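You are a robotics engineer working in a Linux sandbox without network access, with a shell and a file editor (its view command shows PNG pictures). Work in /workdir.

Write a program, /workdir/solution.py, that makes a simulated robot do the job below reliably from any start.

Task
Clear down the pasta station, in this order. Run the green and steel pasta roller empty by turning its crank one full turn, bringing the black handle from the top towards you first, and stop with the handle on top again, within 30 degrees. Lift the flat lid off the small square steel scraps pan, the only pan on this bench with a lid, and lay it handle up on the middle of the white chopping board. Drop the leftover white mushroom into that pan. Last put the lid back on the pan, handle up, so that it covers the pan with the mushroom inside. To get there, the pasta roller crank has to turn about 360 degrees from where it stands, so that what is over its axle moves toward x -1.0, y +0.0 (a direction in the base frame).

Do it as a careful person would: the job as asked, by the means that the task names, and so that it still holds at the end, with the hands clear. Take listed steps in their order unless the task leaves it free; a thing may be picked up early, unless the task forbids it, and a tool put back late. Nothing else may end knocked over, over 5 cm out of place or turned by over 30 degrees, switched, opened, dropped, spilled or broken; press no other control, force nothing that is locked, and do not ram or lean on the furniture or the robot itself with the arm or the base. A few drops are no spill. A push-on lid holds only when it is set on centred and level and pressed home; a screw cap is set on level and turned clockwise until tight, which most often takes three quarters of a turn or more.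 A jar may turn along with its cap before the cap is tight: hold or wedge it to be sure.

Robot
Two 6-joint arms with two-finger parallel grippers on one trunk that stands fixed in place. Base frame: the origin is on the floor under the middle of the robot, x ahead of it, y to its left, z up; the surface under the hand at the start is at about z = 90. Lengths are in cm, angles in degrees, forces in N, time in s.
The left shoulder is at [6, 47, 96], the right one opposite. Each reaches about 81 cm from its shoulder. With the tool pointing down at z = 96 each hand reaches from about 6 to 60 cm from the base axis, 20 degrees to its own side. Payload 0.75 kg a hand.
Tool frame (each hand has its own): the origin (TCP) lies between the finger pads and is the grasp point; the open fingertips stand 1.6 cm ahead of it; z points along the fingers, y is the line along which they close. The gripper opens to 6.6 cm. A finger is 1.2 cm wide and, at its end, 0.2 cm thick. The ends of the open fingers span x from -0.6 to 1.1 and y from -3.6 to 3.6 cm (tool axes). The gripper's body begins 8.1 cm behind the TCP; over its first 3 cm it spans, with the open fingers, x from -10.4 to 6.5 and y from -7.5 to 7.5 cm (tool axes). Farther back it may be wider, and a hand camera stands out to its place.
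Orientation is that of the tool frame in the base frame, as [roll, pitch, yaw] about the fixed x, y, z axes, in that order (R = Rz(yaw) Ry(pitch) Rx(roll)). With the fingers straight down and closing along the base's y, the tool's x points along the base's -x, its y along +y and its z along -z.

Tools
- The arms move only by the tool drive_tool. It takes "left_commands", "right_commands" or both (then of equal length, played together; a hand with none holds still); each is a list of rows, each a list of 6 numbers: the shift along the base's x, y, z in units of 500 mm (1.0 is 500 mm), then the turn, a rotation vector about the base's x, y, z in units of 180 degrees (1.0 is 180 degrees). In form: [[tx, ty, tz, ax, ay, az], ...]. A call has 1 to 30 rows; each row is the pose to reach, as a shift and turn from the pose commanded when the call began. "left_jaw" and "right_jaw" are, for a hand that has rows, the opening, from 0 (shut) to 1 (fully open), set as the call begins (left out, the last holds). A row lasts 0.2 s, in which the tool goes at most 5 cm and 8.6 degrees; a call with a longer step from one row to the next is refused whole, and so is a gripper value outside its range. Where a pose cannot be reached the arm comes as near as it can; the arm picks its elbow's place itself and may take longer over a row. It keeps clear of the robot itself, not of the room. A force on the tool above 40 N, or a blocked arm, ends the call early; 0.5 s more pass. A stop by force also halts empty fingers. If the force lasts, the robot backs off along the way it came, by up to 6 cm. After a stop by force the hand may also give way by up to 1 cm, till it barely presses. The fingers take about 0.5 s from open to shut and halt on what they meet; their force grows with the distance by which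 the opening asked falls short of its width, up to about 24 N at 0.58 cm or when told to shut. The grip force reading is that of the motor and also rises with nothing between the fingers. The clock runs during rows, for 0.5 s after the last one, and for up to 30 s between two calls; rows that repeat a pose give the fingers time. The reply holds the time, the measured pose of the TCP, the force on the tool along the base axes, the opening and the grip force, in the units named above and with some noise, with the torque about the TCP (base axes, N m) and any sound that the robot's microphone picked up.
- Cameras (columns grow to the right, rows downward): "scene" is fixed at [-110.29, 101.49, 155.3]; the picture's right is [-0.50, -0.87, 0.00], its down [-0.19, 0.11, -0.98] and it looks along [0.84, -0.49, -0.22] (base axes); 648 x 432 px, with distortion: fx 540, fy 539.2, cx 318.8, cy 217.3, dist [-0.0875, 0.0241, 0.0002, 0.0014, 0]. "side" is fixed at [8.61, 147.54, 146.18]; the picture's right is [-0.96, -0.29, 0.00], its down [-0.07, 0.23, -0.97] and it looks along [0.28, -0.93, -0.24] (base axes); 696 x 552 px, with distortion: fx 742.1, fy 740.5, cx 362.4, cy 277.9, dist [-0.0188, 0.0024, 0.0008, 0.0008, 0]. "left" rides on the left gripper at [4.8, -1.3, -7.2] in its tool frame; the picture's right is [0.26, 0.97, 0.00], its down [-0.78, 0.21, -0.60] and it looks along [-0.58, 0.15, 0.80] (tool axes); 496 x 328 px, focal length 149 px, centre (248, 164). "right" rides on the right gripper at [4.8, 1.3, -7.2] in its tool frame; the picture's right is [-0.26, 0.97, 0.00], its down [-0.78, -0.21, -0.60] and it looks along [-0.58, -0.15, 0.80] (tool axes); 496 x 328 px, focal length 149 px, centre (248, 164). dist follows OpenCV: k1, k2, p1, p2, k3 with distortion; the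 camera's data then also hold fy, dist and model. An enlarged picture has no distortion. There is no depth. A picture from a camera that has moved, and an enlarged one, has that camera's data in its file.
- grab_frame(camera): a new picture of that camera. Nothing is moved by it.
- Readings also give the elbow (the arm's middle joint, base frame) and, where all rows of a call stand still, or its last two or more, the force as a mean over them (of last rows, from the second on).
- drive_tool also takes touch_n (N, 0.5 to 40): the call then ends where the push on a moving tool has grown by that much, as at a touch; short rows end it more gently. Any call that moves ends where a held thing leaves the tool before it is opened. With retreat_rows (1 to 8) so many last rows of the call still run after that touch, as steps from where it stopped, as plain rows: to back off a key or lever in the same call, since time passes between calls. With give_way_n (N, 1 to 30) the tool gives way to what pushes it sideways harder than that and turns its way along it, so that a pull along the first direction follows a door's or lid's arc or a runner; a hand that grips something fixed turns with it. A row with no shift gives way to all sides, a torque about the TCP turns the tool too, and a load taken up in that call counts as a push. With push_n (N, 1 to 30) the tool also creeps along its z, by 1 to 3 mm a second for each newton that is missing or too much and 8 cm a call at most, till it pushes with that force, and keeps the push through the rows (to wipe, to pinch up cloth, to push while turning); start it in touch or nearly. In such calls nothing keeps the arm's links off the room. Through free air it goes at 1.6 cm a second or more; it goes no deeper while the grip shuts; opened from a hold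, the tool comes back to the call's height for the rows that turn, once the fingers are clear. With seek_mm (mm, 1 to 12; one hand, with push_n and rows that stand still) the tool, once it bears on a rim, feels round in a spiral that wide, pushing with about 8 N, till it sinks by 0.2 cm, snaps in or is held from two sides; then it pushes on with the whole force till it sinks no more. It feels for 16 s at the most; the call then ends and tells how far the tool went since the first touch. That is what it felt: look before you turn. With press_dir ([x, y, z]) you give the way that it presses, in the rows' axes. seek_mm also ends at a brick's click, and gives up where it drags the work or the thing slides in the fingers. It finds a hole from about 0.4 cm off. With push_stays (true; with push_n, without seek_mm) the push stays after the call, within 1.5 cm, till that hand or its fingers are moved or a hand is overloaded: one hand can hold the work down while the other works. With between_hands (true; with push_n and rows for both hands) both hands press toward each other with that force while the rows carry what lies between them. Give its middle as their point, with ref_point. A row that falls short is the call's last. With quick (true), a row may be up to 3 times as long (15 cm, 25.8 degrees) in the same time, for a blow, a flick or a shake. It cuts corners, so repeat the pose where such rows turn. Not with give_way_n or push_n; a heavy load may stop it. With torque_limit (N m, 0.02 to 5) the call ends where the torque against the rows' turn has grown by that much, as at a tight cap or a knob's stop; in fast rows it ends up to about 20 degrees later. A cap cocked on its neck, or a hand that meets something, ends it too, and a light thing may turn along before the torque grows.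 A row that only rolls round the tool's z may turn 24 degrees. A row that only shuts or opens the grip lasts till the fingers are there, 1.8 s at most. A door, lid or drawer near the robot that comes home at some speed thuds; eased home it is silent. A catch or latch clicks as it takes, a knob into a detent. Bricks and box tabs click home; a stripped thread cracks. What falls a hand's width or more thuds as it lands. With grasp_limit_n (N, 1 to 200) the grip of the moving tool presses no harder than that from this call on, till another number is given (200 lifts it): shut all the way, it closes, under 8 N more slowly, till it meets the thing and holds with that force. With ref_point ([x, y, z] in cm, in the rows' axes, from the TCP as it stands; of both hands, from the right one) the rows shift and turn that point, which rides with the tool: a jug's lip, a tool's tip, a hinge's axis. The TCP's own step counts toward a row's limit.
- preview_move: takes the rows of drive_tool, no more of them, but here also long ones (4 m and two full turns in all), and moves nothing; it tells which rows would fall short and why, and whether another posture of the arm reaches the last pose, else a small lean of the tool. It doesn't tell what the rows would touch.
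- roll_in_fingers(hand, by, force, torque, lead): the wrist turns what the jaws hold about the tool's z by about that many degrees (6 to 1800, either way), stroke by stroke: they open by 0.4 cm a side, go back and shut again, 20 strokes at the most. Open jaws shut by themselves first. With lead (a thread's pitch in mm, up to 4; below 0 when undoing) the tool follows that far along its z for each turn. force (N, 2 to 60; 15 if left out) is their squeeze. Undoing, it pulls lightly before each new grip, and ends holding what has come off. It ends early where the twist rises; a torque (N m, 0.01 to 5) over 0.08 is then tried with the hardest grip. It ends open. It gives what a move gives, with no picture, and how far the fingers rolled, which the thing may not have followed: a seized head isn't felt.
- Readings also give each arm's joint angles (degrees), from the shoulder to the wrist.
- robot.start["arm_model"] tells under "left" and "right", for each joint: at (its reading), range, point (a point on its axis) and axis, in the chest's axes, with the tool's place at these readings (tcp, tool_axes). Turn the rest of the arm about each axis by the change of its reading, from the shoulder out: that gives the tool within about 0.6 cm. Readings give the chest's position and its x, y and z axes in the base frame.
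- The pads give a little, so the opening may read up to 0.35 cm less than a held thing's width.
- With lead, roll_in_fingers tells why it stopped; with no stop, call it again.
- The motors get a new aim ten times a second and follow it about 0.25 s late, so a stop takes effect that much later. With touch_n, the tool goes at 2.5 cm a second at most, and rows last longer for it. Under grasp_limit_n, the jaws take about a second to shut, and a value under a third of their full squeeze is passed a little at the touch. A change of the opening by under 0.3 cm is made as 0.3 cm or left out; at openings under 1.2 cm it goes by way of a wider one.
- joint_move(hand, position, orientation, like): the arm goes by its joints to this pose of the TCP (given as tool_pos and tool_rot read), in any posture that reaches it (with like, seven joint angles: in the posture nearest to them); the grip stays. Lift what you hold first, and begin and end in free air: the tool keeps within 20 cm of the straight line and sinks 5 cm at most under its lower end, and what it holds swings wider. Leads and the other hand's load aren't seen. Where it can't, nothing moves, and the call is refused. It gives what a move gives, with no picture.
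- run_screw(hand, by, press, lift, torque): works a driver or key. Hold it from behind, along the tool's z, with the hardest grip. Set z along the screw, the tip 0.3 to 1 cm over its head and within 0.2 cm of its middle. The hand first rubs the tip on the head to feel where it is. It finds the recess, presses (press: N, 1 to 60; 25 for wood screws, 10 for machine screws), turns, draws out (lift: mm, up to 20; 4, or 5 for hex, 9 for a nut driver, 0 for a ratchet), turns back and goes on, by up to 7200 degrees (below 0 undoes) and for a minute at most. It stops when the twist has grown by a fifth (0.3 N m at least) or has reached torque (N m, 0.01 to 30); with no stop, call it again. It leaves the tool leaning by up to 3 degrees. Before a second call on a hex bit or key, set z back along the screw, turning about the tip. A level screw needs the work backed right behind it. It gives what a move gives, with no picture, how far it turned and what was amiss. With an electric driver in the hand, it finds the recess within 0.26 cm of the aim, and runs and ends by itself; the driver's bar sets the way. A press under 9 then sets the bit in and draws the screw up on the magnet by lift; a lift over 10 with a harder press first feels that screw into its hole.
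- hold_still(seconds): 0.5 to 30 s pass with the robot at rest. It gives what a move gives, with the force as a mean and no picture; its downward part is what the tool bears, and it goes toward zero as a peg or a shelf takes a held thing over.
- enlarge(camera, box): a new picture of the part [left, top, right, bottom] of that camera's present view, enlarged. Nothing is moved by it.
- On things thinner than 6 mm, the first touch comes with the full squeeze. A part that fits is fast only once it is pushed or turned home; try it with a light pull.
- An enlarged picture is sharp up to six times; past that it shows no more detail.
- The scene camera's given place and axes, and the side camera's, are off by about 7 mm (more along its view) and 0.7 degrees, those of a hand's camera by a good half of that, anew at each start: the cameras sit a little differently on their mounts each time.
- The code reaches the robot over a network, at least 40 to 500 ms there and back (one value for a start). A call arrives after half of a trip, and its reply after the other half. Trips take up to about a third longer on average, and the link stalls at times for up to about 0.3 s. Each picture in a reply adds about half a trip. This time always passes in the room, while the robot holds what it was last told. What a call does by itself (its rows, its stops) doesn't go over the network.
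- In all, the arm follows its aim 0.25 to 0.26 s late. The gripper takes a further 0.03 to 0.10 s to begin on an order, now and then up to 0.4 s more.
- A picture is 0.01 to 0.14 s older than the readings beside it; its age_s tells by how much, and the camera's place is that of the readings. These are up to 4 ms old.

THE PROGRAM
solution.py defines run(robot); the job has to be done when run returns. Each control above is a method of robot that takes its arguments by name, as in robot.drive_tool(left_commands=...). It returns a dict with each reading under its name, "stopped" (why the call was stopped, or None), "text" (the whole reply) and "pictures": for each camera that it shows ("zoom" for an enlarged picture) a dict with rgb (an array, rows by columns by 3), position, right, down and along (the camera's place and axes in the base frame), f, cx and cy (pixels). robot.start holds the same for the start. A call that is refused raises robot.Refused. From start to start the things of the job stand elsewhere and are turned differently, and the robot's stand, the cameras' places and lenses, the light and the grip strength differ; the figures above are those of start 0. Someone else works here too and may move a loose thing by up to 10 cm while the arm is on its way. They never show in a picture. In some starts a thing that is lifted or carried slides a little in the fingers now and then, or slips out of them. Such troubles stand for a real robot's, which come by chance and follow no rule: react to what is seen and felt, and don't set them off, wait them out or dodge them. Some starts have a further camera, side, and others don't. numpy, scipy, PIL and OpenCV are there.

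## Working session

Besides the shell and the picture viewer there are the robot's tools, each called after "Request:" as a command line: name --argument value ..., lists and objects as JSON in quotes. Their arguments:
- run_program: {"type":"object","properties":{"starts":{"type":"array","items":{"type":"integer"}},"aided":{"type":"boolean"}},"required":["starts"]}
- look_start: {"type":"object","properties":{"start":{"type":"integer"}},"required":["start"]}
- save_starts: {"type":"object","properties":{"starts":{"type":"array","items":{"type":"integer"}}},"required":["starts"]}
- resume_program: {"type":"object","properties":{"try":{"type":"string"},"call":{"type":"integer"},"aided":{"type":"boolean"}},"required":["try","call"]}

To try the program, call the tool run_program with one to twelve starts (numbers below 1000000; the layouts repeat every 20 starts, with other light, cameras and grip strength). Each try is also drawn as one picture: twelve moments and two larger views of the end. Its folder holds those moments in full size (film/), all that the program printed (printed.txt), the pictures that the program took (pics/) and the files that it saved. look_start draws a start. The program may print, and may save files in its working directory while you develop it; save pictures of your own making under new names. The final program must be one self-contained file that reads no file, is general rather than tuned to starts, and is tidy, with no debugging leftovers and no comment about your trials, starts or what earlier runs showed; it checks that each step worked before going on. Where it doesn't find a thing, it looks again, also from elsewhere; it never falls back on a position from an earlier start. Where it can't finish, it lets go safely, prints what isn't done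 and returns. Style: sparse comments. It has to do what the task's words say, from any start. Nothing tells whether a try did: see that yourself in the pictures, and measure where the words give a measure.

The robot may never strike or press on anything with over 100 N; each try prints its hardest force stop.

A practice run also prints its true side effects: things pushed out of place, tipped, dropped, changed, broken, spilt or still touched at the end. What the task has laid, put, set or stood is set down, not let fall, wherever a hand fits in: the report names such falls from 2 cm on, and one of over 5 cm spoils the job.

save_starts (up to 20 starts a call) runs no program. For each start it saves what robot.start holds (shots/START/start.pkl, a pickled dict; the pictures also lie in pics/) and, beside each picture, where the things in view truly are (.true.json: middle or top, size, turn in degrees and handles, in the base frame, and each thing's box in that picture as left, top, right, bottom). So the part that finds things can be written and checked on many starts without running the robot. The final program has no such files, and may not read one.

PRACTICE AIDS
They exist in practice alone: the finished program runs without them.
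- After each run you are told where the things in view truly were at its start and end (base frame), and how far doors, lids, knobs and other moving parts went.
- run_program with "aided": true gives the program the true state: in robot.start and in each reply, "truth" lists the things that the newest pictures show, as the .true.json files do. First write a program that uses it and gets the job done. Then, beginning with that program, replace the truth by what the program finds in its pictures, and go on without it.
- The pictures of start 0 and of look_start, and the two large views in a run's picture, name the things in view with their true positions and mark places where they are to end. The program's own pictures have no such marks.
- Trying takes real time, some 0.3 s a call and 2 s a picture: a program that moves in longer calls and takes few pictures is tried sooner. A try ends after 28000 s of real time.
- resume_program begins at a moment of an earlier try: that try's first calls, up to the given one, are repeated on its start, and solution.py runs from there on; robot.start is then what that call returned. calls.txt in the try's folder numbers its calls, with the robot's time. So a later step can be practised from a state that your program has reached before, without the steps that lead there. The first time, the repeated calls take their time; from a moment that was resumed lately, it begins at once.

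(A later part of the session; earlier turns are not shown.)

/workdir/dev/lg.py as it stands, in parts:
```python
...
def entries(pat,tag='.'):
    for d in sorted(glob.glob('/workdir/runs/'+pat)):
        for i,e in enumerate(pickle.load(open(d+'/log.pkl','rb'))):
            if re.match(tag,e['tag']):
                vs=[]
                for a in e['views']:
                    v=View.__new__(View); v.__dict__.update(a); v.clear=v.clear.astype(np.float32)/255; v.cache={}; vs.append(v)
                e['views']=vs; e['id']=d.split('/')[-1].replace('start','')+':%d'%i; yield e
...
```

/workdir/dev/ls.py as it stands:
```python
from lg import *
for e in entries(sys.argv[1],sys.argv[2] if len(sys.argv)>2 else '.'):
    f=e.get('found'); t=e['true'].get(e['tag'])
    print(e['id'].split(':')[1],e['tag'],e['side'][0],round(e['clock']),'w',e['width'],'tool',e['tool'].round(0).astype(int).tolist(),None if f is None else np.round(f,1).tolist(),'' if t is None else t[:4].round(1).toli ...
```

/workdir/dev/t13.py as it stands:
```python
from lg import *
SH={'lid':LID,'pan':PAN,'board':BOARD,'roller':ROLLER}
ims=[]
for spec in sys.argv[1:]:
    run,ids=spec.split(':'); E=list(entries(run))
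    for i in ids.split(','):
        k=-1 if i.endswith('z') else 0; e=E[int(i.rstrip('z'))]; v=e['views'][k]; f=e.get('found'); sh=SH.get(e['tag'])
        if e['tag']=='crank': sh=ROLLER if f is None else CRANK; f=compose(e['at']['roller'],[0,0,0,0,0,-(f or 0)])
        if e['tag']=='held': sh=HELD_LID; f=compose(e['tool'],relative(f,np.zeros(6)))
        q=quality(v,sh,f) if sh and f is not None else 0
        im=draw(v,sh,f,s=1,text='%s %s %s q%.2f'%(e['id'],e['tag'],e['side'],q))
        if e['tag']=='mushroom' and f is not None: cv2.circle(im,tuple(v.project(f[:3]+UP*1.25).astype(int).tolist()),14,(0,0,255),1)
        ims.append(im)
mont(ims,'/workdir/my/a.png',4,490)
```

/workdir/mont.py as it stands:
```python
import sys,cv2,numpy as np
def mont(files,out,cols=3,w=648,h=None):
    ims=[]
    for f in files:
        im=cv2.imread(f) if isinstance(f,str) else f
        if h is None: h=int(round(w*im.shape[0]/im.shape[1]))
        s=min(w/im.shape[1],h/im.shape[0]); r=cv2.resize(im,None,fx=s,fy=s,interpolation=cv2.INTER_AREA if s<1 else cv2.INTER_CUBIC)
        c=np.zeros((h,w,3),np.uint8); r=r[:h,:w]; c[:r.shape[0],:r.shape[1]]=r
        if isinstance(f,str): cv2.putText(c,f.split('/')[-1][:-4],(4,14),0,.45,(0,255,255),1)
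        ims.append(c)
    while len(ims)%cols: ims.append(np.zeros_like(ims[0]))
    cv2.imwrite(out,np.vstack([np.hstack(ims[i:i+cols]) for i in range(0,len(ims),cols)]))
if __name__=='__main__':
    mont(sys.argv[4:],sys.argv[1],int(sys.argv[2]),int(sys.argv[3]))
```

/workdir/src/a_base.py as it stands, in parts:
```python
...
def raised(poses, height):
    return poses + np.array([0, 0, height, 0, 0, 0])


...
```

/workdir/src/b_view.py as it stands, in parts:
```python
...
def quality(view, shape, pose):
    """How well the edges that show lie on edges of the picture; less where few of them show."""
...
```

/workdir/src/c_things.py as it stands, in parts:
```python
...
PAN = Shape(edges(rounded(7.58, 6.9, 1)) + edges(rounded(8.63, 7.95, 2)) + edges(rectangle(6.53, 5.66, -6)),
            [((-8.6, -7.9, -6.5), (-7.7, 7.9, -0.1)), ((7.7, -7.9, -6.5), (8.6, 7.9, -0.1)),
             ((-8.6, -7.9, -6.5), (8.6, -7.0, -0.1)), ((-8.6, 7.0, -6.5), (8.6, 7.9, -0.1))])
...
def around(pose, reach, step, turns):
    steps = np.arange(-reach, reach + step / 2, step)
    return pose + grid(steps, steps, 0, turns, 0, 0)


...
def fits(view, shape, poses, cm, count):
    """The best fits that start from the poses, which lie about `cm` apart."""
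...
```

Request:
run_program --starts '[42,47,48,49,50,51,54,55,59,60,63,65]'

```text
start 42: the program ran to its end; ended at 379 s after 225 calls; force stops 0; side effects: none; picture: runs/026_start42/film.png
truly, at the start (base frame, cm): pasta roller crank middle [63.5, 41.9, 108.9], turned to 0.0 degrees (shut 0.0, open 360.0); sixth-size lid middle [53.0, 14.0, 98.1], turned 0.0 degrees; white prep board middle [51.0, -15.0, 90.6], turned 90.0 degrees; mushroom middle [38.1, 25.5, 91.5], turned 107.0 degrees; sixth-size pan middle [53.0, 14.0, 93.2], turned 0.0 degrees; ramekin of garlic oil middle [42.0, -63.0, 92.0], turned 0.0 degrees; pizza base middle [49.0, -45.0, 90.3], turned 0.0 degrees; measuring jug middle [48.0, -75.0, 97.2], turned 90.0 degrees
truly, at the end (base frame, cm): pasta roller crank middle [63.8, 41.9, 108.9], turned to 357.9 degrees (shut 0.0, open 360.0); sixth-size lid middle [52.5, 14.0, 98.1], turned 1.0 degrees; white prep board middle [51.0, -15.0, 90.6], turned 90.0 degrees; mushroom middle [54.9, 13.0, 91.9], turned 105.0 degrees; sixth-size pan middle [53.0, 14.0, 93.2], turned 0.0 degrees; pizza base middle [49.0, -45.0, 90.3], turned 0.0 degrees
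truly, parts that move: pasta roller crank turns from 0 (shut) to 360 (open) degrees: 0 at the start, 0 to 357.9 on the way, 357.9 at the end; front pasta roll turns from 0 (shut) to 360 (open) degrees: 0 at the start, -357.9 to 0 on the way, -357.9 at the end; stand mixer speed dial turns from 0 (shut) to 120 (open) degrees: 0 at the start, 0 to 0 on the way, 0 at the end; back pasta roll turns from 0 (shut) to 360 (open) degrees: 0 at the start, 0 to 357.9 on the way, 357.9 at the end; stand mixer head turns from 0 (shut) to 50 (open) degrees: 0 at the start, 0 to 0 on the way, 0 at the end; stand mixer beater turns from 0 (shut) to 180 (open) degrees: 0 at the start, 0 to 0 on the way, 0 at the end; bakery bench fourth drawer slides from 0 (shut) to 361 (open) mm: 0 at the start, 0 to 0 on the way, 0 at the end
  5 mushroom l not seen
  6 mushroom l not seen

start 47: the program ran to its end; ended at 397 s after 210 calls; force stops 0; side effects: none; picture: runs/026_start47/film.png
truly, at the start (base frame, cm): pasta roller crank middle [58.5, 36.9, 108.9], turned to 0.0 degrees (shut 0.0, open 360.0); sixth-size lid middle [48.0, 9.0, 98.1], turned 0.0 degrees; white prep board middle [46.0, -20.0, 90.6], turned 90.0 degrees; mushroom middle [55.0, 23.6, 91.5], turned -91.0 degrees; sixth-size pan middle [48.0, 9.0, 93.2], turned 0.0 degrees; front pasta roll middle [54.3, 52.0, 101.5], turned to 0.0 degrees (shut 0.0, open 360.0); pizza base middle [44.0, -50.0, 90.3], turned 0.0 degrees; back pasta roll middle [58.5, 52.0, 101.5], turned to 0.0 degrees (shut 0.0, open 360.0); ramekin of garlic oil middle [37.0, -68.0, 92.0], turned 0.0 degrees; measuring jug middle [43.0, -80.0, 97.2], turned 90.0 degrees; washed lettuce heart middle [67.2, -46.0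, 92.4], turned 30.0 degrees; washed lettuce heart middle [67.3, -55.1, 92.4], turned 15.0 degrees; third-size pan middle [67.0, -55.0, 93.2], turned 90.0 degrees
truly, at the end (base frame, cm): pasta roller crank middle [58.6, 36.9, 108.9], turned to 359.3 degrees (shut 0.0, open 360.0); sixth-size lid middle [47.8, 9.0, 98.1], turned 1.0 degrees; white prep board middle [46.0, -20.0, 90.6], turned 90.0 degrees; mushroom middle [49.5, 8.5, 91.9], turned -94.0 degrees; sixth-size pan middle [48.0, 9.0, 93.2], turned 0.0 degrees; front pasta roll middle [54.3, 52.0, 101.5], turned to -359.3 degrees (shut 0.0, open 360.0); pizza base middle [44.0, -50.0, 90.3], turned 0.0 degrees
truly, parts that move: pasta roller crank turns from 0 (shut) to 360 (open) degrees: 0 at the start, -1.4 to 359.5 on the way, 359.3 at the end; front pasta roll turns from 0 (shut) to 360 (open) degrees: 0 at the start, -359.5 to 1.4 on the way, -359.3 at the end; back pasta roll turns from 0 (shut) to 360 (open) degrees: 0 at the start, -1.4 to 359.5 on the way, 359.3 at the end; stand mixer speed dial turns from 0 (shut) to 120 (open) degrees: 0 at the start, 0 to 0 on the way, 0 at the end; stand mixer head turns from 0 (shut) to 50 (open) degrees: 0 at the start, 0 to 0 on the way, 0 at the end; stand mixer beater turns from 0 (shut) to 180 (open) degrees: 0 at the start, 0 to 0 on the way, 0 at the end

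start 48: the program ran to its end; ended at 429 s after 236 calls; force stops 1, the hardest at 40 N; side effects: none; picture: runs/026_start48/film.png
truly, at the start (base frame, cm): pasta roller crank middle [63.5, 41.9, 108.9], turned to 0.0 degrees (shut 0.0, open 360.0); sixth-size lid middle [53.0, 14.0, 98.1], turned 0.0 degrees; white prep board middle [51.0, -15.0, 90.6], turned 90.0 degrees; mushroom middle [58.1, 28.1, 91.5], turned -59.0 degrees; sixth-size pan middle [53.0, 14.0, 93.2], turned 0.0 degrees; ramekin of garlic oil middle [42.0, -63.0, 92.0], turned 0.0 degrees; pizza base middle [49.0, -45.0, 90.3], turned 0.0 degrees; measuring jug middle [48.0, -75.0, 97.2], turned 90.0 degrees
truly, at the end (base frame, cm): pasta roller crank middle [63.9, 41.9, 108.9], turned to 357.0 degrees (shut 0.0, open 360.0); sixth-size lid middle [52.9, 13.8, 98.1], turned 1.0 degrees; white prep board middle [51.0, -15.0, 90.6], turned 90.0 degrees; mushroom middle [54.0, 13.9, 91.9], turned -47.0 degrees; sixth-size pan middle [53.0, 14.0, 93.2], turned 0.0 degrees; pizza base middle [49.0, -45.0, 90.3], turned 0.0 degrees
truly, parts that move: pasta roller crank turns from 0 (shut) to 360 (open) degrees: 0 at the start, -0.4 to 357 on the way, 357 at the end; front pasta roll turns from 0 (shut) to 360 (open) degrees: 0 at the start, -357 to 0.4 on the way, -357 at the end; stand mixer speed dial turns from 0 (shut) to 120 (open) degrees: 0 at the start, 0 to 0 on the way, 0 at the end; back pasta roll turns from 0 (shut) to 360 (open) degrees: 0 at the start, -0.4 to 357 on the way, 357 at the end; stand mixer head turns from 0 (shut) to 50 (open) degrees: 0 at the start, 0 to 0 on the way, 0 at the end; stand mixer beater turns from 0 (shut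) to 180 (open) degrees: 0 at the start, 0 to 0 on the way, 0 at the end
  STOP 137.7 stopped in row 7 (left hand): the force on the tool passed its limit at 40 N (the readings are from after the stop); the commanded pose is now the mea
  miss left 191.3 [ 0.1  0.1  1.4  0.4  0.3 -0.9]

start 49: the program ran to its end; ended at 407 s after 227 calls; force stops 1, the hardest at 40 N; side effects: none; picture: runs/026_start49/film.png
truly, at the start (base frame, cm): pasta roller crank middle [58.5, 36.9, 108.9], turned to 0.0 degrees (shut 0.0, open 360.0); sixth-size lid middle [48.0, 9.0, 98.1], turned 0.0 degrees; white prep board middle [46.0, -20.0, 90.6], turned 90.0 degrees; mushroom middle [47.7, 29.2, 91.5], turned -168.0 degrees; sixth-size pan middle [48.0, 9.0, 93.2], turned 0.0 degrees; pizza base middle [44.0, -50.0, 90.3], turned 0.0 degrees; ramekin of garlic oil middle [37.0, -68.0, 92.0], turned 0.0 degrees; measuring jug middle [43.0, -80.0, 97.2], turned 90.0 degrees; washed lettuce heart middle [67.2, -46.0, 92.4], turned 30.0 degrees; front pasta roll middle [54.3, 52.0, 101.5], turned to 0.0 degrees (shut 0.0, open 360.0); washed lettuce heart middle [67.3, -55.1, 92.4], turned 15.0 degrees; third-size pan middle [67.0, -55.0, 93.2], turned 90.0 degrees
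truly, at the end (base frame, cm): pasta roller crank middle [58.5, 36.9, 108.9], turned to 360.1 degrees (shut 0.0, open 360.0); sixth-size lid middle [47.6, 9.0, 98.1], turned 1.0 degrees; white prep board middle [46.0, -20.0, 90.6], turned 90.0 degrees; mushroom middle [48.2, 8.0, 91.9], turned 109.0 degrees; sixth-size pan middle [48.0, 9.0, 93.2], turned 0.0 degrees; front pasta roll middle [54.3, 52.0, 101.5], turned to -360.1 degrees (shut 0.0, open 360.0); pizza base middle [44.0, -50.0, 90.3], turned 0.0 degrees
truly, parts that move: pasta roller crank turns from 0 (shut) to 360 (open) degrees: 0 at the start, -0.7 to 360.7 on the way, 360.1 at the end; front pasta roll turns from 0 (shut) to 360 (open) degrees: 0 at the start, -360.7 to 0.7 on the way, -360.1 at the end; back pasta roll turns from 0 (shut) to 360 (open) degrees: 0 at the start, -0.7 to 360.7 on the way, 360.1 at the end; stand mixer speed dial turns from 0 (shut) to 120 (open) degrees: 0 at the start, 0 to 0 on the way, 0 at the end; stand mixer head turns from 0 (shut) to 50 (open) degrees: 0 at the start, 0 to 0 on the way, 0 at the end; stand mixer beater turns from 0 (shut) to 180 (open) degrees: 0 at the start, 0 to 0 on the way, 0 at the end
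  20 mushroom l now [52.1 29.4 90.   0.   0.   0. ] 2
  STOP 280.1 stopped in row 6 (left hand): the force on the tool passed its limit at 40 N (the readings are from after the stop); the commanded pose is now the mea

start 50: the program ran to its end; ended at 502 s after 279 calls; force stops 0; side effects: sixth-size lid was let fall 4 cm into its place; picture: runs/026_start50/film.png
truly, at the start (base frame, cm): pasta roller crank middle [58.5, 36.9, 108.9], turned to 0.0 degrees (shut 0.0, open 360.0); sixth-size lid middle [48.0, 9.0, 98.1], turned 0.0 degrees; white prep board middle [46.0, -20.0, 90.6], turned 90.0 degrees; mushroom middle [52.0, 29.5, 91.5], turned -35.0 degrees; sixth-size pan middle [48.0, 9.0, 93.2], turned 0.0 degrees; pizza base middle [44.0, -50.0, 90.3], turned 0.0 degrees; ramekin of garlic oil middle [37.0, -68.0, 92.0], turned 0.0 degrees; measuring jug middle [43.0, -80.0, 97.2], turned 90.0 degrees; front pasta roll middle [54.3, 52.0, 101.5], turned to 0.0 degrees (shut 0.0, open 360.0); washed lettuce heart middle [67.2, -46.0, 92.4], turned 30.0 degrees; washed lettuce heart middle [67.3, -55.1, 92.4], turned 15.0 degrees; third-size pan middle [67.0, -55.0, 93.2], turned 90.0 degrees
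truly, at the end (base frame, cm): pasta roller crank middle [58.3, 36.9, 108.9], turned to 361.8 degrees (shut 0.0, open 360.0); sixth-size lid middle [48.1, 9.3, 98.1], turned 2.0 degrees; white prep board middle [46.0, -20.0, 90.6], turned 90.0 degrees; mushroom middle [49.5, 8.6, 91.9], turned -36.0 degrees; sixth-size pan middle [48.0, 9.1, 93.2], turned 0.0 degrees; front pasta roll middle [54.3, 52.0, 101.5], turned to -361.8 degrees (shut 0.0, open 360.0); pizza base middle [44.0, -50.0, 90.3], turned 0.0 degrees
truly, parts that move: pasta roller crank turns from 0 (shut) to 360 (open) degrees: 0 at the start, -1 to 361.8 on the way, 361.8 at the end; front pasta roll turns from 0 (shut) to 360 (open) degrees: 0 at the start, -361.8 to 1 on the way, -361.8 at the end; back pasta roll turns from 0 (shut) to 360 (open) degrees: 0 at the start, -1 to 361.8 on the way, 361.8 at the end; stand mixer speed dial turns from 0 (shut) to 120 (open) degrees: 0 at the start, 0 to 0 on the way, 0 at the end; stand mixer head turns from 0 (shut) to 50 (open) degrees: 0 at the start, 0 to 0 on the way, 0 at the end; stand mixer beater turns from 0 (shut) to 180 (open) degrees: 0 at the start, 0 to 0 on the way, 0 at the end
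  STOP 371.8 stopped in row 15 (left hand): the held thing left the tool; the commanded pose is now the measured one
  30 lid l now [ 44.7  -8.   94.3 -36.9  14.9  -0.3] 2
  32 lid l now [ 44.6  -8.   94.4 -38.   14.3  -1. ] 2
  33 lid l now [ 44.8  -8.   94.4 -38.   14.2   0.1] 2
  STOP 407.6 stopped in row 9 (left hand): the held thing left the tool; the commanded pose is now the measured one
  34 lid l now [ 45.6  -4.9  94.8 -27.   18.   -0.1] 2
  36 lid l now [ 45.4  -4.8  94.8 -27.6  17.7  -0.6] 2
  37 lid l now [ 45.7  -4.9  94.8 -27.7  17.8   0. ] 2
  STOP 445.3 stopped in row 12 (left hand): the held thing left the tool; the commanded pose is now the measured one
  38 lid l now [47.5  5.  96.5 -6.4  0.   0. ] 2

start 51: the program ran to its end; ended at 376 s after 213 calls; force stops 0; side effects: none; picture: runs/026_start51/film.png
truly, at the start (base frame, cm): pasta roller crank middle [58.5, 36.9, 108.9], turned to 0.0 degrees (shut 0.0, open 360.0); sixth-size lid middle [48.0, 9.0, 98.1], turned 0.0 degrees; white prep board middle [46.0, -20.0, 90.6], turned 90.0 degrees; mushroom middle [42.4, 30.3, 91.5], turned 1.0 degrees; sixth-size pan middle [48.0, 9.0, 93.2], turned 0.0 degrees; pizza base middle [44.0, -50.0, 90.3], turned 0.0 degrees; ramekin of garlic oil middle [37.0, -68.0, 92.0], turned 0.0 degrees; measuring jug middle [43.0, -80.0, 97.2], turned 90.0 degrees; front pasta roll middle [54.3, 52.0, 101.5], turned to 0.0 degrees (shut 0.0, open 360.0); washed lettuce heart middle [67.2, -46.0, 92.4], turned 30.0 degrees; washed lettuce heart middle [67.3, -55.1, 92.4], turned 15.0 degrees; third-size pan middle [67.0, -55.0, 93.2], turned 90.0 degrees
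truly, at the end (base frame, cm): pasta roller crank middle [58.4, 36.9, 108.9], turned to 360.7 degrees (shut 0.0, open 360.0); sixth-size lid middle [48.0, 9.2, 98.1], turned 2.0 degrees; white prep board middle [46.0, -20.0, 90.6], turned 90.0 degrees; mushroom middle [49.6, 8.3, 91.9], turned -3.0 degrees; sixth-size pan middle [48.0, 9.0, 93.2], turned 0.0 degrees; front pasta roll middle [54.3, 52.0, 101.5], turned to -360.7 degrees (shut 0.0, open 360.0); pizza base middle [44.0, -50.0, 90.3], turned 0.0 degrees
truly, parts that move: pasta roller crank turns from 0 (shut) to 360 (open) degrees: 0 at the start, -0.5 to 360.7 on the way, 360.7 at the end; front pasta roll turns from 0 (shut) to 360 (open) degrees: 0 at the start, -360.7 to 0.5 on the way, -360.7 at the end; back pasta roll turns from 0 (shut) to 360 (open) degrees: 0 at the start, -0.5 to 360.7 on the way, 360.7 at the end; stand mixer speed dial turns from 0 (shut) to 120 (open) degrees: 0 at the start, 0 to 0 on the way, 0 at the end; stand mixer head turns from 0 (shut) to 50 (open) degrees: 0 at the start, 0 to 0 on the way, 0 at the end; stand mixer beater turns from 0 (shut) to 180 (open) degrees: 0 at the start, 0 to 0 on the way, 0 at the end
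  5 mushroom l not seen
  6 mushroom l not seen
  18 held 0.67 [ 0.3  0.1 -0.   1.9  1.7  9.6]

start 54: the program ran to its end; ended at 425 s after 206 calls; force stops 0; side effects: none; picture: runs/026_start54/film.png
truly, at the start (base frame, cm): pasta roller crank middle [58.5, 31.9, 108.9], turned to 0.0 degrees (shut 0.0, open 360.0); sixth-size lid middle [48.0, 4.0, 98.1], turned 0.0 degrees; white prep board middle [46.0, -25.0, 90.6], turned 90.0 degrees; mushroom middle [50.8, 20.2, 91.5], turned 48.0 degrees; sixth-size pan middle [48.0, 4.0, 93.2], turned 0.0 degrees; front pasta roll middle [54.3, 47.0, 101.5], turned to 0.0 degrees (shut 0.0, open 360.0); pizza base middle [44.0, -55.0, 90.3], turned 0.0 degrees; back pasta roll middle [58.5, 47.0, 101.5], turned to 0.0 degrees (shut 0.0, open 360.0); ramekin of garlic oil middle [37.0, -73.0, 92.0], turned 0.0 degrees; washed lettuce heart middle [67.2, -51.0, 92.4], turned 30.0 degrees; measuring jug middle [43.0, -85.0, 97.2], turned 90.0 degrees
truly, at the end (base frame, cm): pasta roller crank middle [58.6, 31.9, 108.9], turned to 358.9 degrees (shut 0.0, open 360.0); sixth-size lid middle [48.1, 3.7, 98.1], turned 1.0 degrees; white prep board middle [46.0, -25.0, 90.6], turned 90.0 degrees; mushroom middle [49.3, 3.4, 91.9], turned 46.0 degrees; sixth-size pan middle [48.0, 4.0, 93.2], turned 0.0 degrees; front pasta roll middle [54.3, 47.0, 101.5], turned to -358.9 degrees (shut 0.0, open 360.0); back pasta roll middle [58.5, 47.0, 101.5], turned to 358.9 degrees (shut 0.0, open 360.0)
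truly, parts that move: pasta roller crank turns from 0 (shut) to 360 (open) degrees: 0 at the start, 0 to 358.9 on the way, 358.9 at the end; front pasta roll turns from 0 (shut) to 360 (open) degrees: 0 at the start, -358.9 to 0 on the way, -358.9 at the end; back pasta roll turns from 0 (shut) to 360 (open) degrees: 0 at the start, 0 to 358.9 on the way, 358.9 at the end; stand mixer speed dial turns from 0 (shut) to 120 (open) degrees: 0 at the start, 0 to 0 on the way, 0 at the end; stand mixer head turns from 0 (shut) to 50 (open) degrees: 0 at the start, 0 to 0 on the way, 0 at the end; stand mixer beater turns from 0 (shut) to 180 (open) degrees: 0 at the start, 0 to 0 on the way, 0 at the end

start 55: the program ran to its end; ended at 351 s after 192 calls; force stops 0; side effects: none; picture: runs/026_start55/film.png
truly, at the start (base frame, cm): pasta roller crank middle [58.5, 36.9, 108.9], turned to 0.0 degrees (shut 0.0, open 360.0); sixth-size lid middle [48.0, 9.0, 98.1], turned 0.0 degrees; white prep board middle [46.0, -20.0, 90.6], turned 90.0 degrees; mushroom middle [41.2, 33.9, 91.5], turned 145.0 degrees; sixth-size pan middle [48.0, 9.0, 93.2], turned 0.0 degrees; pizza base middle [44.0, -50.0, 90.3], turned 0.0 degrees; ramekin of garlic oil middle [37.0, -68.0, 92.0], turned 0.0 degrees; measuring jug middle [43.0, -80.0, 97.2], turned 90.0 degrees; front pasta roll middle [54.3, 52.0, 101.5], turned to 0.0 degrees (shut 0.0, open 360.0); washed lettuce heart middle [67.2, -46.0, 92.4], turned 30.0 degrees; washed lettuce heart middle [67.3, -55.1, 92.4], turned 15.0 degrees; third-size pan middle [67.0, -55.0, 93.2], turned 90.0 degrees
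truly, at the end (base frame, cm): pasta roller crank middle [58.5, 36.9, 108.9], turned to 359.9 degrees (shut 0.0, open 360.0); sixth-size lid middle [46.2, -19.5, 92.8], turned 179.0 degrees; white prep board middle [46.0, -20.0, 90.6], turned 90.0 degrees; mushroom middle [41.3, 34.0, 91.5], turned 145.0 degrees; sixth-size pan middle [48.0, 9.0, 93.2], turned 0.0 degrees; front pasta roll middle [54.3, 52.0, 101.5], turned to -359.9 degrees (shut 0.0, open 360.0); pizza base middle [44.0, -50.0, 90.3], turned 0.0 degrees
truly, parts that move: pasta roller crank turns from 0 (shut) to 360 (open) degrees: 0 at the start, 0 to 359.9 on the way, 359.9 at the end; front pasta roll turns from 0 (shut) to 360 (open) degrees: 0 at the start, -359.9 to 0 on the way, -359.9 at the end; back pasta roll turns from 0 (shut) to 360 (open) degrees: 0 at the start, 0 to 359.9 on the way, 359.9 at the end; stand mixer speed dial turns from 0 (shut) to 120 (open) degrees: 0 at the start, 0 to 0 on the way, 0 at the end; stand mixer head turns from 0 (shut) to 50 (open) degrees: 0 at the start, 0 to 0 on the way, 0 at the end; stand mixer beater turns from 0 (shut) to 180 (open) degrees: 0 at the start, 0 to 0 on the way, 0 at the end
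  5 mushroom l not seen
  6 mushroom l not seen
  23 pan l not seen
  25 pan l not seen
  27 pan l not seen
  29 pan l not seen
Not done: put the mushroom in the pan; cover the pan (the pan does not stay in sight).

start 59: the program ran to its end; ended at 415 s after 209 calls; force stops 0; side effects: none; picture: runs/026_start59/film.png
truly, at the start (base frame, cm): pasta roller crank middle [58.5, 41.9, 108.9], turned to 0.0 degrees (shut 0.0, open 360.0); sixth-size lid middle [48.0, 14.0, 98.1], turned 0.0 degrees; white prep board middle [46.0, -15.0, 90.6], turned 90.0 degrees; mushroom middle [41.5, 40.7, 91.5], turned 76.0 degrees; sixth-size pan middle [48.0, 14.0, 93.2], turned 0.0 degrees; pizza base middle [44.0, -45.0, 90.3], turned 0.0 degrees; ramekin of garlic oil middle [37.0, -63.0, 92.0], turned 0.0 degrees; measuring jug middle [43.0, -75.0, 97.2], turned 90.0 degrees; washed lettuce heart middle [67.3, -50.1, 92.4], turned 15.0 degrees; third-size pan middle [67.0, -50.0, 93.2], turned 90.0 degrees; washed lettuce heart middle [67.2, -41.0, 92.4], turned 30.0 degrees; front pasta roll middle [54.3, 57.0, 101.5], turned to 0.0 degrees (shut 0.0, open 360.0)
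truly, at the end (base frame, cm): pasta roller crank middle [58.8, 41.9, 108.9], turned to 357.8 degrees (shut 0.0, open 360.0); sixth-size lid middle [47.7, 13.9, 98.1], turned -179.0 degrees; white prep board middle [46.0, -15.0, 90.6], turned 90.0 degrees; sixth-size pan middle [48.0, 14.0, 93.2], turned 0.0 degrees; pizza base middle [44.0, -45.0, 90.3], turned 0.0 degrees
truly, parts that move: pasta roller crank turns from 0 (shut) to 360 (open) degrees: 0 at the start, 0 to 357.8 on the way, 357.8 at the end; front pasta roll turns from 0 (shut) to 360 (open) degrees: 0 at the start, -357.8 to 0 on the way, -357.8 at the end; back pasta roll turns from 0 (shut) to 360 (open) degrees: 0 at the start, 0 to 357.8 on the way, 357.8 at the end; stand mixer speed dial turns from 0 (shut) to 120 (open) degrees: 0 at the start, 0 to 0 on the way, 0 at the end; stand mixer head turns from 0 (shut) to 50 (open) degrees: 0 at the start, 0 to 0 on the way, 0 at the end; stand mixer beater turns from 0 (shut) to 180 (open) degrees: 0 at the start, 0 to 0 on the way, 0 at the end
  5 mushroom l not seen
  6 mushroom l not seen

start 60: the program ran to its end; ended at 393 s after 224 calls; force stops 1, the hardest at 43 N; side effects: none; picture: runs/026_start60/film.png
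truly, at the start (base frame, cm): pasta roller crank middle [58.5, 36.9, 108.9], turned to 0.0 degrees (shut 0.0, open 360.0); sixth-size lid middle [48.0, 9.0, 98.1], turned 0.0 degrees; white prep board middle [46.0, -20.0, 90.6], turned 90.0 degrees; mushroom middle [50.7, 24.7, 91.5], turned 58.0 degrees; sixth-size pan middle [48.0, 9.0, 93.2], turned 0.0 degrees; pizza base middle [44.0, -50.0, 90.3], turned 0.0 degrees; ramekin of garlic oil middle [37.0, -68.0, 92.0], turned 0.0 degrees; measuring jug middle [43.0, -80.0, 97.2], turned 90.0 degrees; washed lettuce heart middle [67.2, -46.0, 92.4], turned 30.0 degrees; front pasta roll middle [54.3, 52.0, 101.5], turned to 0.0 degrees (shut 0.0, open 360.0); washed lettuce heart middle [67.3, -55.1, 92.4], turned 15.0 degrees; third-size pan middle [67.0, -55.0, 93.2], turned 90.0 degrees
truly, at the end (base frame, cm): pasta roller crank middle [58.6, 36.9, 108.9], turned to 359.2 degrees (shut 0.0, open 360.0); sixth-size lid middle [47.2, 9.1, 98.1], turned -1.0 degrees; white prep board middle [46.0, -20.0, 90.6], turned 90.0 degrees; mushroom middle [49.6, 8.4, 91.9], turned 54.0 degrees; sixth-size pan middle [48.0, 9.0, 93.2], turned 0.0 degrees; front pasta roll middle [54.3, 52.0, 101.5], turned to -359.2 degrees (shut 0.0, open 360.0); pizza base middle [44.0, -50.0, 90.3], turned 0.0 degrees
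truly, parts that move: pasta roller crank turns from 0 (shut) to 360 (open) degrees: 0 at the start, 0 to 359.2 on the way, 359.2 at the end; front pasta roll turns from 0 (shut) to 360 (open) degrees: 0 at the start, -359.2 to 0 on the way, -359.2 at the end; back pasta roll turns from 0 (shut) to 360 (open) degrees: 0 at the start, 0 to 359.2 on the way, 359.2 at the end; stand mixer speed dial turns from 0 (shut) to 120 (open) degrees: 0 at the start, 0 to 0 on the way, 0 at the end; stand mixer head turns from 0 (shut) to 50 (open) degrees: 0 at the start, 0 to 0 on the way, 0 at the end; stand mixer beater turns from 0 (shut) to 180 (open) degrees: 0 at the start, 0 to 0 on the way, 0 at the end
  4 lid l not seen
  STOP 111.5 stopped in row 8 (left hand): the force on the tool passed its limit at 43 N (the readings are from after the stop); the commanded pose is now the mea
  13 lid l now [48.9 10.2 96.8  0.2  0.  -0. ] 2

start 63: the program ran to its end; ended at 426 s after 241 calls; force stops 0; side effects: none; picture: runs/026_start63/film.png
truly, at the start (base frame, cm): pasta roller crank middle [58.5, 36.9, 108.9], turned to 0.0 degrees (shut 0.0, open 360.0); sixth-size lid middle [48.0, 9.0, 98.1], turned 0.0 degrees; white prep board middle [46.0, -20.0, 90.6], turned 90.0 degrees; mushroom middle [32.4, 21.0, 91.5], turned 85.0 degrees; sixth-size pan middle [48.0, 9.0, 93.2], turned 0.0 degrees; pizza base middle [44.0, -50.0, 90.3], turned 0.0 degrees; ramekin of garlic oil middle [37.0, -68.0, 92.0], turned 0.0 degrees; measuring jug middle [43.0, -80.0, 97.2], turned 90.0 degrees; front pasta roll middle [54.3, 52.0, 101.5], turned to 0.0 degrees (shut 0.0, open 360.0); washed lettuce heart middle [67.2, -46.0, 92.4], turned 30.0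 degrees; washed lettuce heart middle [67.3, -55.1, 92.4], turned 15.0 degrees; third-size pan middle [67.0, -55.0, 93.2], turned 90.0 degrees
truly, at the end (base frame, cm): pasta roller crank middle [57.9, 36.9, 108.9], turned to 364.8 degrees (shut 0.0, open 360.0); sixth-size lid middle [48.0, 9.0, 98.1], turned 2.0 degrees; white prep board middle [46.0, -20.0, 90.6], turned 90.0 degrees; mushroom middle [48.6, 7.6, 91.9], turned 71.0 degrees; sixth-size pan middle [48.0, 9.0, 93.2], turned 0.0 degrees; front pasta roll middle [54.3, 52.0, 101.5], turned to -364.8 degrees (shut 0.0, open 360.0); pizza base middle [44.0, -50.0, 90.3], turned 0.0 degrees
truly, parts that move: pasta roller crank turns from 0 (shut) to 360 (open) degrees: 0 at the start, -0.4 to 364.8 on the way, 364.8 at the end; front pasta roll turns from 0 (shut) to 360 (open) degrees: 0 at the start, -364.8 to 0.4 on the way, -364.8 at the end; back pasta roll turns from 0 (shut) to 360 (open) degrees: 0 at the start, -0.4 to 364.8 on the way, 364.8 at the end; stand mixer speed dial turns from 0 (shut) to 120 (open) degrees: 0 at the start, 0 to 0 on the way, 0 at the end; stand mixer head turns from 0 (shut) to 50 (open) degrees: 0 at the start, 0 to 0 on the way, 0 at the end; stand mixer beater turns from 0 (shut) to 180 (open) degrees: 0 at the start, 0 to 0 on the way, 0 at the end
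  5 mushroom l not seen
  6 mushroom l not seen
  crank 360 370.0162519475788
  17 lid r not seen
  18 lid r now [ 43.2 -18.6  90.7 101.9  -0.   -0. ] 2
  19 lid r now [ 42.9 -18.8  90.6 102.3   0.   -0. ] 2

start 65: the program ran to its end; ended at 507 s after 280 calls; force stops 0; side effects: none; picture: runs/026_start65/film.png
truly, at the start (base frame, cm): pasta roller crank middle [58.5, 36.9, 108.9], turned to 0.0 degrees (shut 0.0, open 360.0); sixth-size lid middle [48.0, 9.0, 98.1], turned 0.0 degrees; white prep board middle [46.0, -20.0, 90.6], turned 90.0 degrees; mushroom middle [47.0, 38.2, 91.5], turned 107.0 degrees; sixth-size pan middle [48.0, 9.0, 93.2], turned 0.0 degrees; pizza base middle [44.0, -50.0, 90.3], turned 0.0 degrees; ramekin of garlic oil middle [37.0, -68.0, 92.0], turned 0.0 degrees; measuring jug middle [43.0, -80.0, 97.2], turned 90.0 degrees; front pasta roll middle [54.3, 52.0, 101.5], turned to 0.0 degrees (shut 0.0, open 360.0); washed lettuce heart middle [67.2, -46.0, 92.4], turned 30.0 degrees; washed lettuce heart middle [67.3, -55.1, 92.4], turned 15.0 degrees; third-size pan middle [67.0, -55.0, 93.2], turned 90.0 degrees
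truly, at the end (base frame, cm): pasta roller crank middle [58.5, 36.9, 108.9], turned to 360.3 degrees (shut 0.0, open 360.0); sixth-size lid middle [47.8, 9.0, 98.1], turned 1.0 degrees; white prep board middle [46.0, -20.0, 90.6], turned 90.0 degrees; mushroom middle [48.7, 9.0, 91.9], turned 103.0 degrees; sixth-size pan middle [48.0, 9.0, 93.2], turned 0.0 degrees; front pasta roll middle [54.3, 52.0, 101.5], turned to -360.3 degrees (shut 0.0, open 360.0); pizza base middle [44.0, -50.0, 90.3], turned 0.0 degrees
truly, parts that move: pasta roller crank turns from 0 (shut) to 360 (open) degrees: 0 at the start, 0 to 360.3 on the way, 360.3 at the end; front pasta roll turns from 0 (shut) to 360 (open) degrees: 0 at the start, -360.3 to 0 on the way, -360.3 at the end; back pasta roll turns from 0 (shut) to 360 (open) degrees: 0 at the start, 0 to 360.3 on the way, 360.3 at the end; stand mixer speed dial turns from 0 (shut) to 120 (open) degrees: 0 at the start, 0 to 0 on the way, 0 at the end; stand mixer head turns from 0 (shut) to 50 (open) degrees: 0 at the start, 0 to 0 on the way, 0 at the end; stand mixer beater turns from 0 (shut) to 180 (open) degrees: 0 at the start, 0 to 0 on the way, 0 at the end; bakery bench fourth drawer slides from 0 (shut) to 361 (open) mm: 0 at the start, 0 to 0 on the way, 0 at the end
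  16 held 0.47 [ 0.2 -0.  -0.3 -2.5  6.5 -0.7]
  grip failed left 2.0 6.3 287.9
  22 mushroom l not seen
  23 mushroom l now [48.2 38.3 90.   0.   0.   0. ] 2
  24 mushroom l now [48.2 39.  90.   0.   0.   0. ] 2
  grip failed left 2.0 5.69 337.8
  STOP 343.7 stopped in row 3 (left hand): the held thing left the tool; the commanded pose is now the measured one
  28 mushroom l not seen
```

```bash
cd /workdir/dev; python ls.py 026_start55 | cut -c1-150 | sed -n 21,34p; python t13.py 026_start55:22,23,23z,24,24z,25,25z,27z
```

```text
20 lid r 273 w 6.6 tool [24, -27, 122, 21, 14, -32] [46.8, -19.4, 90.9, -0.9, -0.0, -0.0] 
21 mushroom l 280 w 6.6 tool [36, 35, 104, -14, -4, -19] [40.7, 33.8, 90.0, 0.0, 0.0, 0.0] 
22 mushroom l 284 w 6.6 tool [39, 34, 96, -14, -4, -19] [40.7, 33.9, 90.0, 0.0, 0.0, 0.0] 
23 pan l 299 w 4.03 tool [47, 9, 102, -15, 1, -30] None 
24 pan l 305 w 4.03 tool [43, 12, 111, -41, -13, -16] [47.6, 9.3, 97.5, 0.3, -0.0, -0.0] 
25 pan l 311 w 4.03 tool [47, 9, 102, -45, -14, -15] None 
26 pan l 316 w 4.03 tool [43, 13, 112, -40, -13, -15] [47.6, 9.3, 97.5, 0.2, -0.0, -0.0] 
27 pan l 321 w 4.03 tool [47, 9, 102, -45, -14, -15] None 
28 pan l 326 w 4.03 tool [43, 13, 111, -40, -13, -15] [47.6, 9.4, 97.5, 0.3, -0.0, 0.0] 
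29 pan l 332 w 4.03 tool [47, 9, 102, -45, -15, -15] None 
30 pan l 337 w 4.03 tool [43, 13, 112, -40, -12, -16] [47.6, 9.3, 97.5, 0.3, -0.0, 0.0] 
```

View /workdir/my/a.png

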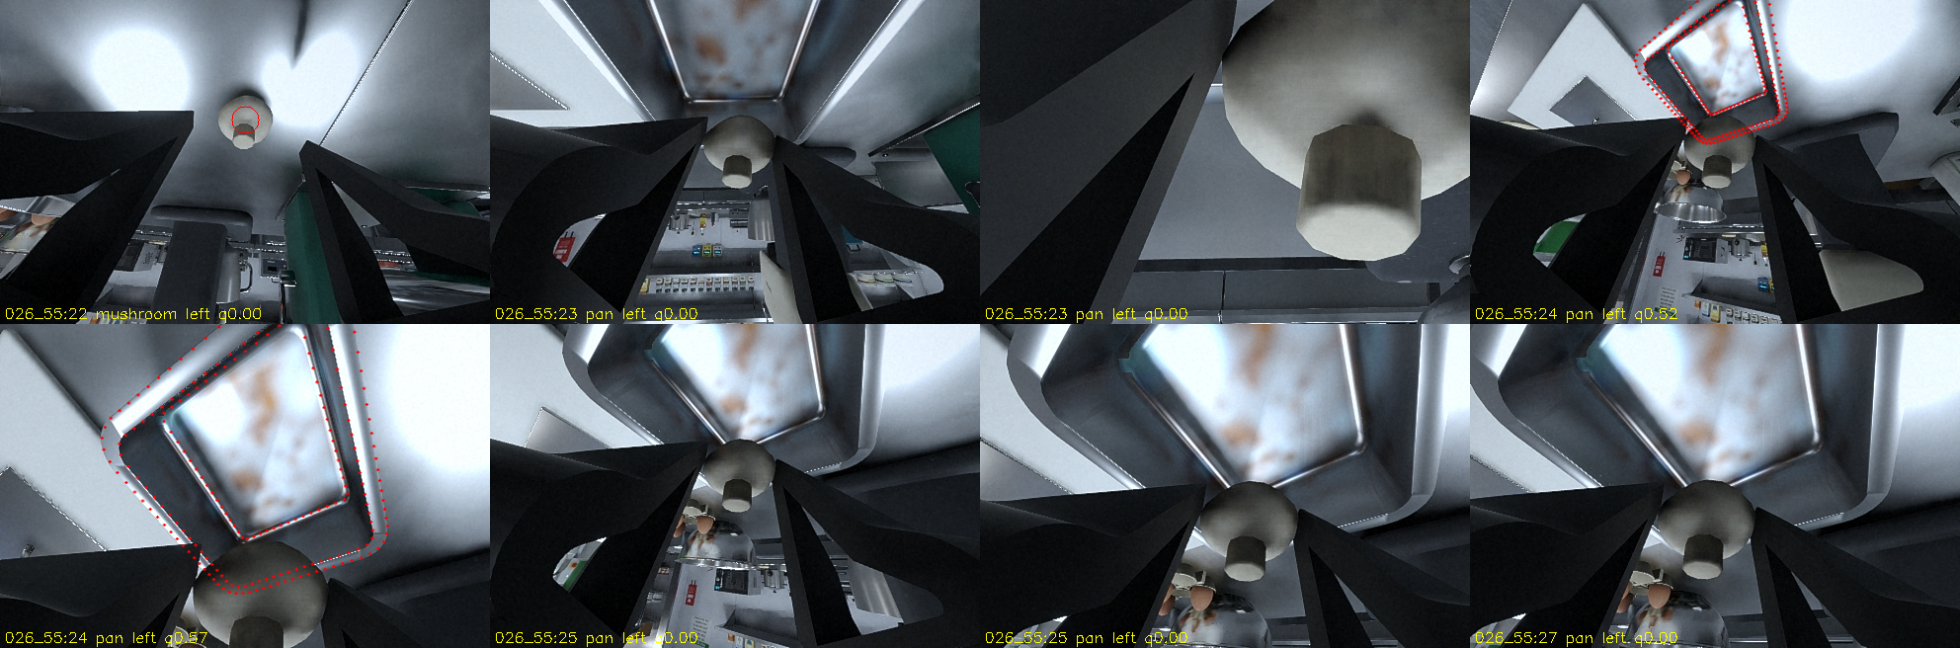

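```bash
cd /workdir/dev && cat > t21.py <<'EOF'
from lg import *
E=list(entries('026_start55'))
print([ (e['tag'],round(e['found'][2],1)) for e in E if e['tag'] in('roller','lid','pan','board') and e['found'] is not None])
print(E[23]['mount'],E[23]['zeros'])
for i in (23,25,27):
    v=E[i]['views'][0]; k=E[i]['at']['pan']
    for dz in (0,.5,1,1.5):
        F=fits(v,PAN,around(raised(k,dz),2.1,.7,np.arange(-8,9,4)),.7,3); f=max(F,key=lambda p:quality(v,PAN,p))
        print(i,dz,f.round(1),'%.2f'%quality(v,PAN,f))
Q=[]
for e in entries('02[56]*','pan'):
    if e['found'] is not None and e['tool'][2]<104: Q.append((round(quality(e['views'][-1],PAN,e['found']),2),round(e['found'][2]-96.5,1)))
print([(float(a),float(b)) for a,b in sorted(Q)])
EOF
python t21.py; python ls.py 026_start50 | cut -c1-150 | sed -n 24,45p; python ls.py 026_start65 | cut -c1-150 | sed -n 20,40p; python t13.py 026_start50:28,29,30,33,34,37,38,40
```

```text
[('roller', np.float64(102.1)), ('roller', np.float64(102.2)), ('lid', np.float64(97.1)), ('lid', np.float64(96.7)), ('board', np.float64(90.7)), ('board', np.float64(90.6)), ('roller', np.float64(101.5)), ('roller', np.float64(101.5)), ('lid', np.float64(97.1)), ('lid', np.float64(97.2)), ('lid', np.float64(91.3)), ('lid', np.float64(91.3)), ('board', np.float64(90.8)), ('lid', np.float64(90.9)), ('pan', np.float64(97.5)), ('pan', np.float64(97.5)), ('pan', np.float64(97.5)), ('pan', np.float64(97.5))]
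[-4.17 -1.1   7.04] [-0.37 -0.08 -0.12  2.69  1.52  3.14]
23 0 [48.   9.5 96.7 -0.1  0.1  0. ] 0.43
23 0.5 [47.5  9.  97.3 -0.1  0.2  0.2] 0.53
23 1 [47.5  9.  97.3 -0.1  0.2  0.2] 0.53
23 1.5 [47.3  8.9 97.5 -0.6  0.  -0.1] 0.52
25 0 [48.4  9.2 97.   3.1  0.  -0.1] 0.36
25 0.5 [47.6  9.3 97.4  0.1  0.   0. ] 0.53
25 1 [47.6  9.3 97.5  0.1  0.1  0. ] 0.53
25 1.5 [47.6  9.3 97.5  0.1  0.1  0. ] 0.53
27 0 [47.6  9.3 97.4  0.1  0.1 -0. ] 0.52
27 0.5 [47.6  9.3 97.4  0.1  0.1 -0. ] 0.53
27 1 [47.6  9.3 97.4  0.   0.1  0. ] 0.53
27 1.5 [47.6  9.3 97.4  0.   0.1  0. ] 0.53
[(0.46, -0.1), (0.47999998927116394, -0.2), (0.5099999904632568, 0.0), (0.5199999809265137, -0.1), (0.5299999713897705, -0.0), (0.5299999713897705, -0.0), (0.5400000214576721, -0.4), (0.5400000214576721, -0.2), (0.5400000214576721, -0.1), (0.5400000214576721, -0.0), (0.5400000214576721, 0.1), (0.550000011920929, -0.4), (0.5600000023841858, -0.1), (0.5600000023841858, -0.1), (0.5600000023841858, -0.0), (0.5699999928474426, -0.2), (0.5699999928474426, 0.1), (0.5799999833106995, 0.0), (0.5899999737739563, -0.0), (0.6000000238418579, 0.0), (0.6200000047683716, -0.0)]
23 mushroom l 290 w 6.55 tool [44, 12, 112, -40, -13, -16] [49.3, 8.4, 90.0, 0.0, 0.0, 0.0] 
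24 lid r 300 w 6.61 tool [41, -18, 105, 4, -10, -28] [46.9, -20.6, 91.0, -0.8, -0.0, -0.0] 
25 lid r 303 w 6.61 tool [44, -20, 98, 4, -9, -29] [46.6, -20.4, 91.2, -0.2, -0.0, -0.0] 
26 held r 325 w 0.55 tool [43, -15, 98, 124, 29, 8] [-0.3, 0.0, 2.6, 4.5, -8.0, -28.4] 
27 pan l 348 w 6.55 tool [44, 12, 112, -40, -13, -15] [47.9, 8.9, 96.5, 0.3, 0.0, -0.0] 
28 lid l 354 w 6.55 tool [37, -5, 101, -44, -45, -36] [43.1, -15.6, 91.6, -60.6, 0.0, -0.0] 
29 lid l 359 w 6.55 tool [41, -12, 97, -45, -45, -35] [43.0, -15.5, 91.5, -60.9, 0.0, 0.0] 
30 lid l 381 w 6.61 tool [40, 2, 110, -49, -24, -19] [44.7, -8.0, 94.3, -36.9, 14.9, -0.3] 
31 pan l 386 w 6.61 tool [44, 13, 112, -41, -13, -16] [47.9, 8.9, 96.6, 0.2, 0.0, -0.0] 
32 lid l 392 w 6.61 tool [36, -3, 106, -28, -24, -41] [44.6, -8.0, 94.4, -38.0, 14.3, -1.0] 
33 lid l 395 w 6.61 tool [41, -6, 100, -29, -25, -42] [44.8, -8.0, 94.4, -38.0, 14.2, 0.1] 
34 lid l 418 w 6.61 tool [40, 5, 110, -47, -23, -20] [45.6, -4.9, 94.8, -27.0, 18.0, -0.1] 
35 pan l 424 w 6.61 tool [44, 13, 112, -41, -13, -15] [48.0, 8.9, 96.6, 0.2, 0.0, -0.0] 
36 lid l 429 w 6.61 tool [36, -2, 106, -23, -15, -45] [45.4, -4.8, 94.8, -27.6, 17.7, -0.6] 
37 lid l 433 w 6.61 tool [42, -4, 101, -23, -16, -46] [45.7, -4.9, 94.8, -27.7, 17.8, 0.0] 
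38 lid l 457 w 6.61 tool [43, 13, 112, -41, -13, -15] [47.5, 5.0, 96.5, -6.4, 0.0, 0.0] 
39 lid l 465 w 6.61 tool [36, 6, 106, -4, -5, -55] [47.7, 5.0, 96.8, -6.3, 0.0, 0.0] 
40 lid l 468 w 6.61 tool [43, 6, 102, -4, -5, -55] [47.7, 5.1, 96.8, -6.1, -0.0, 0.0] 
41 held l 478 w 0.7 tool [48, 9, 103, 0, 1, -55] [-0.4, -0.0, 2.4, 0.6, 1.3, -55.3] 
42 lid l 497 w 6.61 tool [44, 13, 112, -40, -13, -15] [48.3, 9.0, 96.6, 1.5, -0.0, -0.0] 
19 mushroom l 274 w 6.59 tool [40, 36, 103, 13, 8, -29] [46.8, 37.7, 90.0, 0.0, 0.0, 0.0] 
20 mushroom l 277 w 6.59 tool [45, 37, 95, 13, 8, -29] [46.1, 37.5, 90.0, 0.0, 0.0, 0.0] 
21 pan l 306 w 6.59 tool [44, 12, 112, -41, -13, -15] [48.0, 8.5, 96.7, 0.3, -0.0, -0.0] 
22 mushroom l 306 w 6.59 tool [44, 12, 112, -41, -13, -15] None 
23 mushroom l 312 w 6.59 tool [22, 33, 122, -9, -4, -34] [48.2, 38.3, 90.0, 0.0, 0.0, 0.0] 
24 mushroom l 316 w 6.59 tool [26, 52, 127, -21, -21, -44] [48.2, 39.0, 90.0, 0.0, 0.0, 0.0] 
25 mushroom l 321 w 6.59 tool [40, 36, 102, 11, 10, -39] [47.7, 38.4, 90.0, 0.0, 0.0, 0.0] 
26 mushroom l 326 w 6.59 tool [45, 38, 95, 11, 10, -39] [47.3, 38.2, 90.0, 0.0, 0.0, 0.0] 
27 pan l 353 w 6.59 tool [44, 12, 112, -41, -14, -15] [48.0, 8.5, 96.7, 0.2, -0.0, 0.0] 
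28 mushroom l 353 w 6.59 tool [44, 12, 112, -41, -14, -15] None 
29 mushroom l 359 w 6.59 tool [22, 34, 122, -8, -6, -35] [48.2, 38.5, 90.0, 0.0, 0.0, 0.0] 
30 mushroom l 364 w 6.59 tool [40, 36, 102, 12, 10, -39] [47.9, 38.6, 90.0, 0.0, 0.0, 0.0] 
31 mushroom l 367 w 6.59 tool [45, 38, 95, 12, 9, -39] [47.5, 38.4, 90.0, 0.0, 0.0, 0.0] 
32 pan l 382 w 3.96 tool [48, 9, 102, 15, 0, -31] [48.0, 8.6, 96.5, -0.1, -0.0, -0.0] 
33 pan l 396 w 6.59 tool [44, 12, 112, -41, -14, -15] [48.0, 8.5, 96.6, 0.3, 0.0, 0.0] 
34 mushroom l 396 w 6.59 tool [44, 12, 112, -41, -14, -15] [48.7, 8.5, 90.0, 0.0, 0.0, 0.0] 
35 lid r 407 w 6.55 tool [41, -17, 104, 4, -10, -28] [46.8, -20.0, 91.2, -0.4, -0.0, -0.0] 
36 lid r 414 w 6.55 tool [44, -19, 98, 5, -10, -28] [46.6, -19.8, 91.3, 0.1, 0.0, -0.0] 
37 held r 437 w 0.54 tool [43, -15, 98, 124, 29, 6] [-0.4, -0.0, 2.6, 4.5, -8.9, -27.8] 
38 pan l 460 w 6.59 tool [44, 12, 112, -40, -14, -15] [48.0, 8.5, 96.6, 0.2, -0.0, 0.0] 
39 lid l 466 w 6.59 tool [36, -5, 102, -45, -46, -35] [43.1, -16.1, 91.5, -60.4, 0.0, -0.0] 
```

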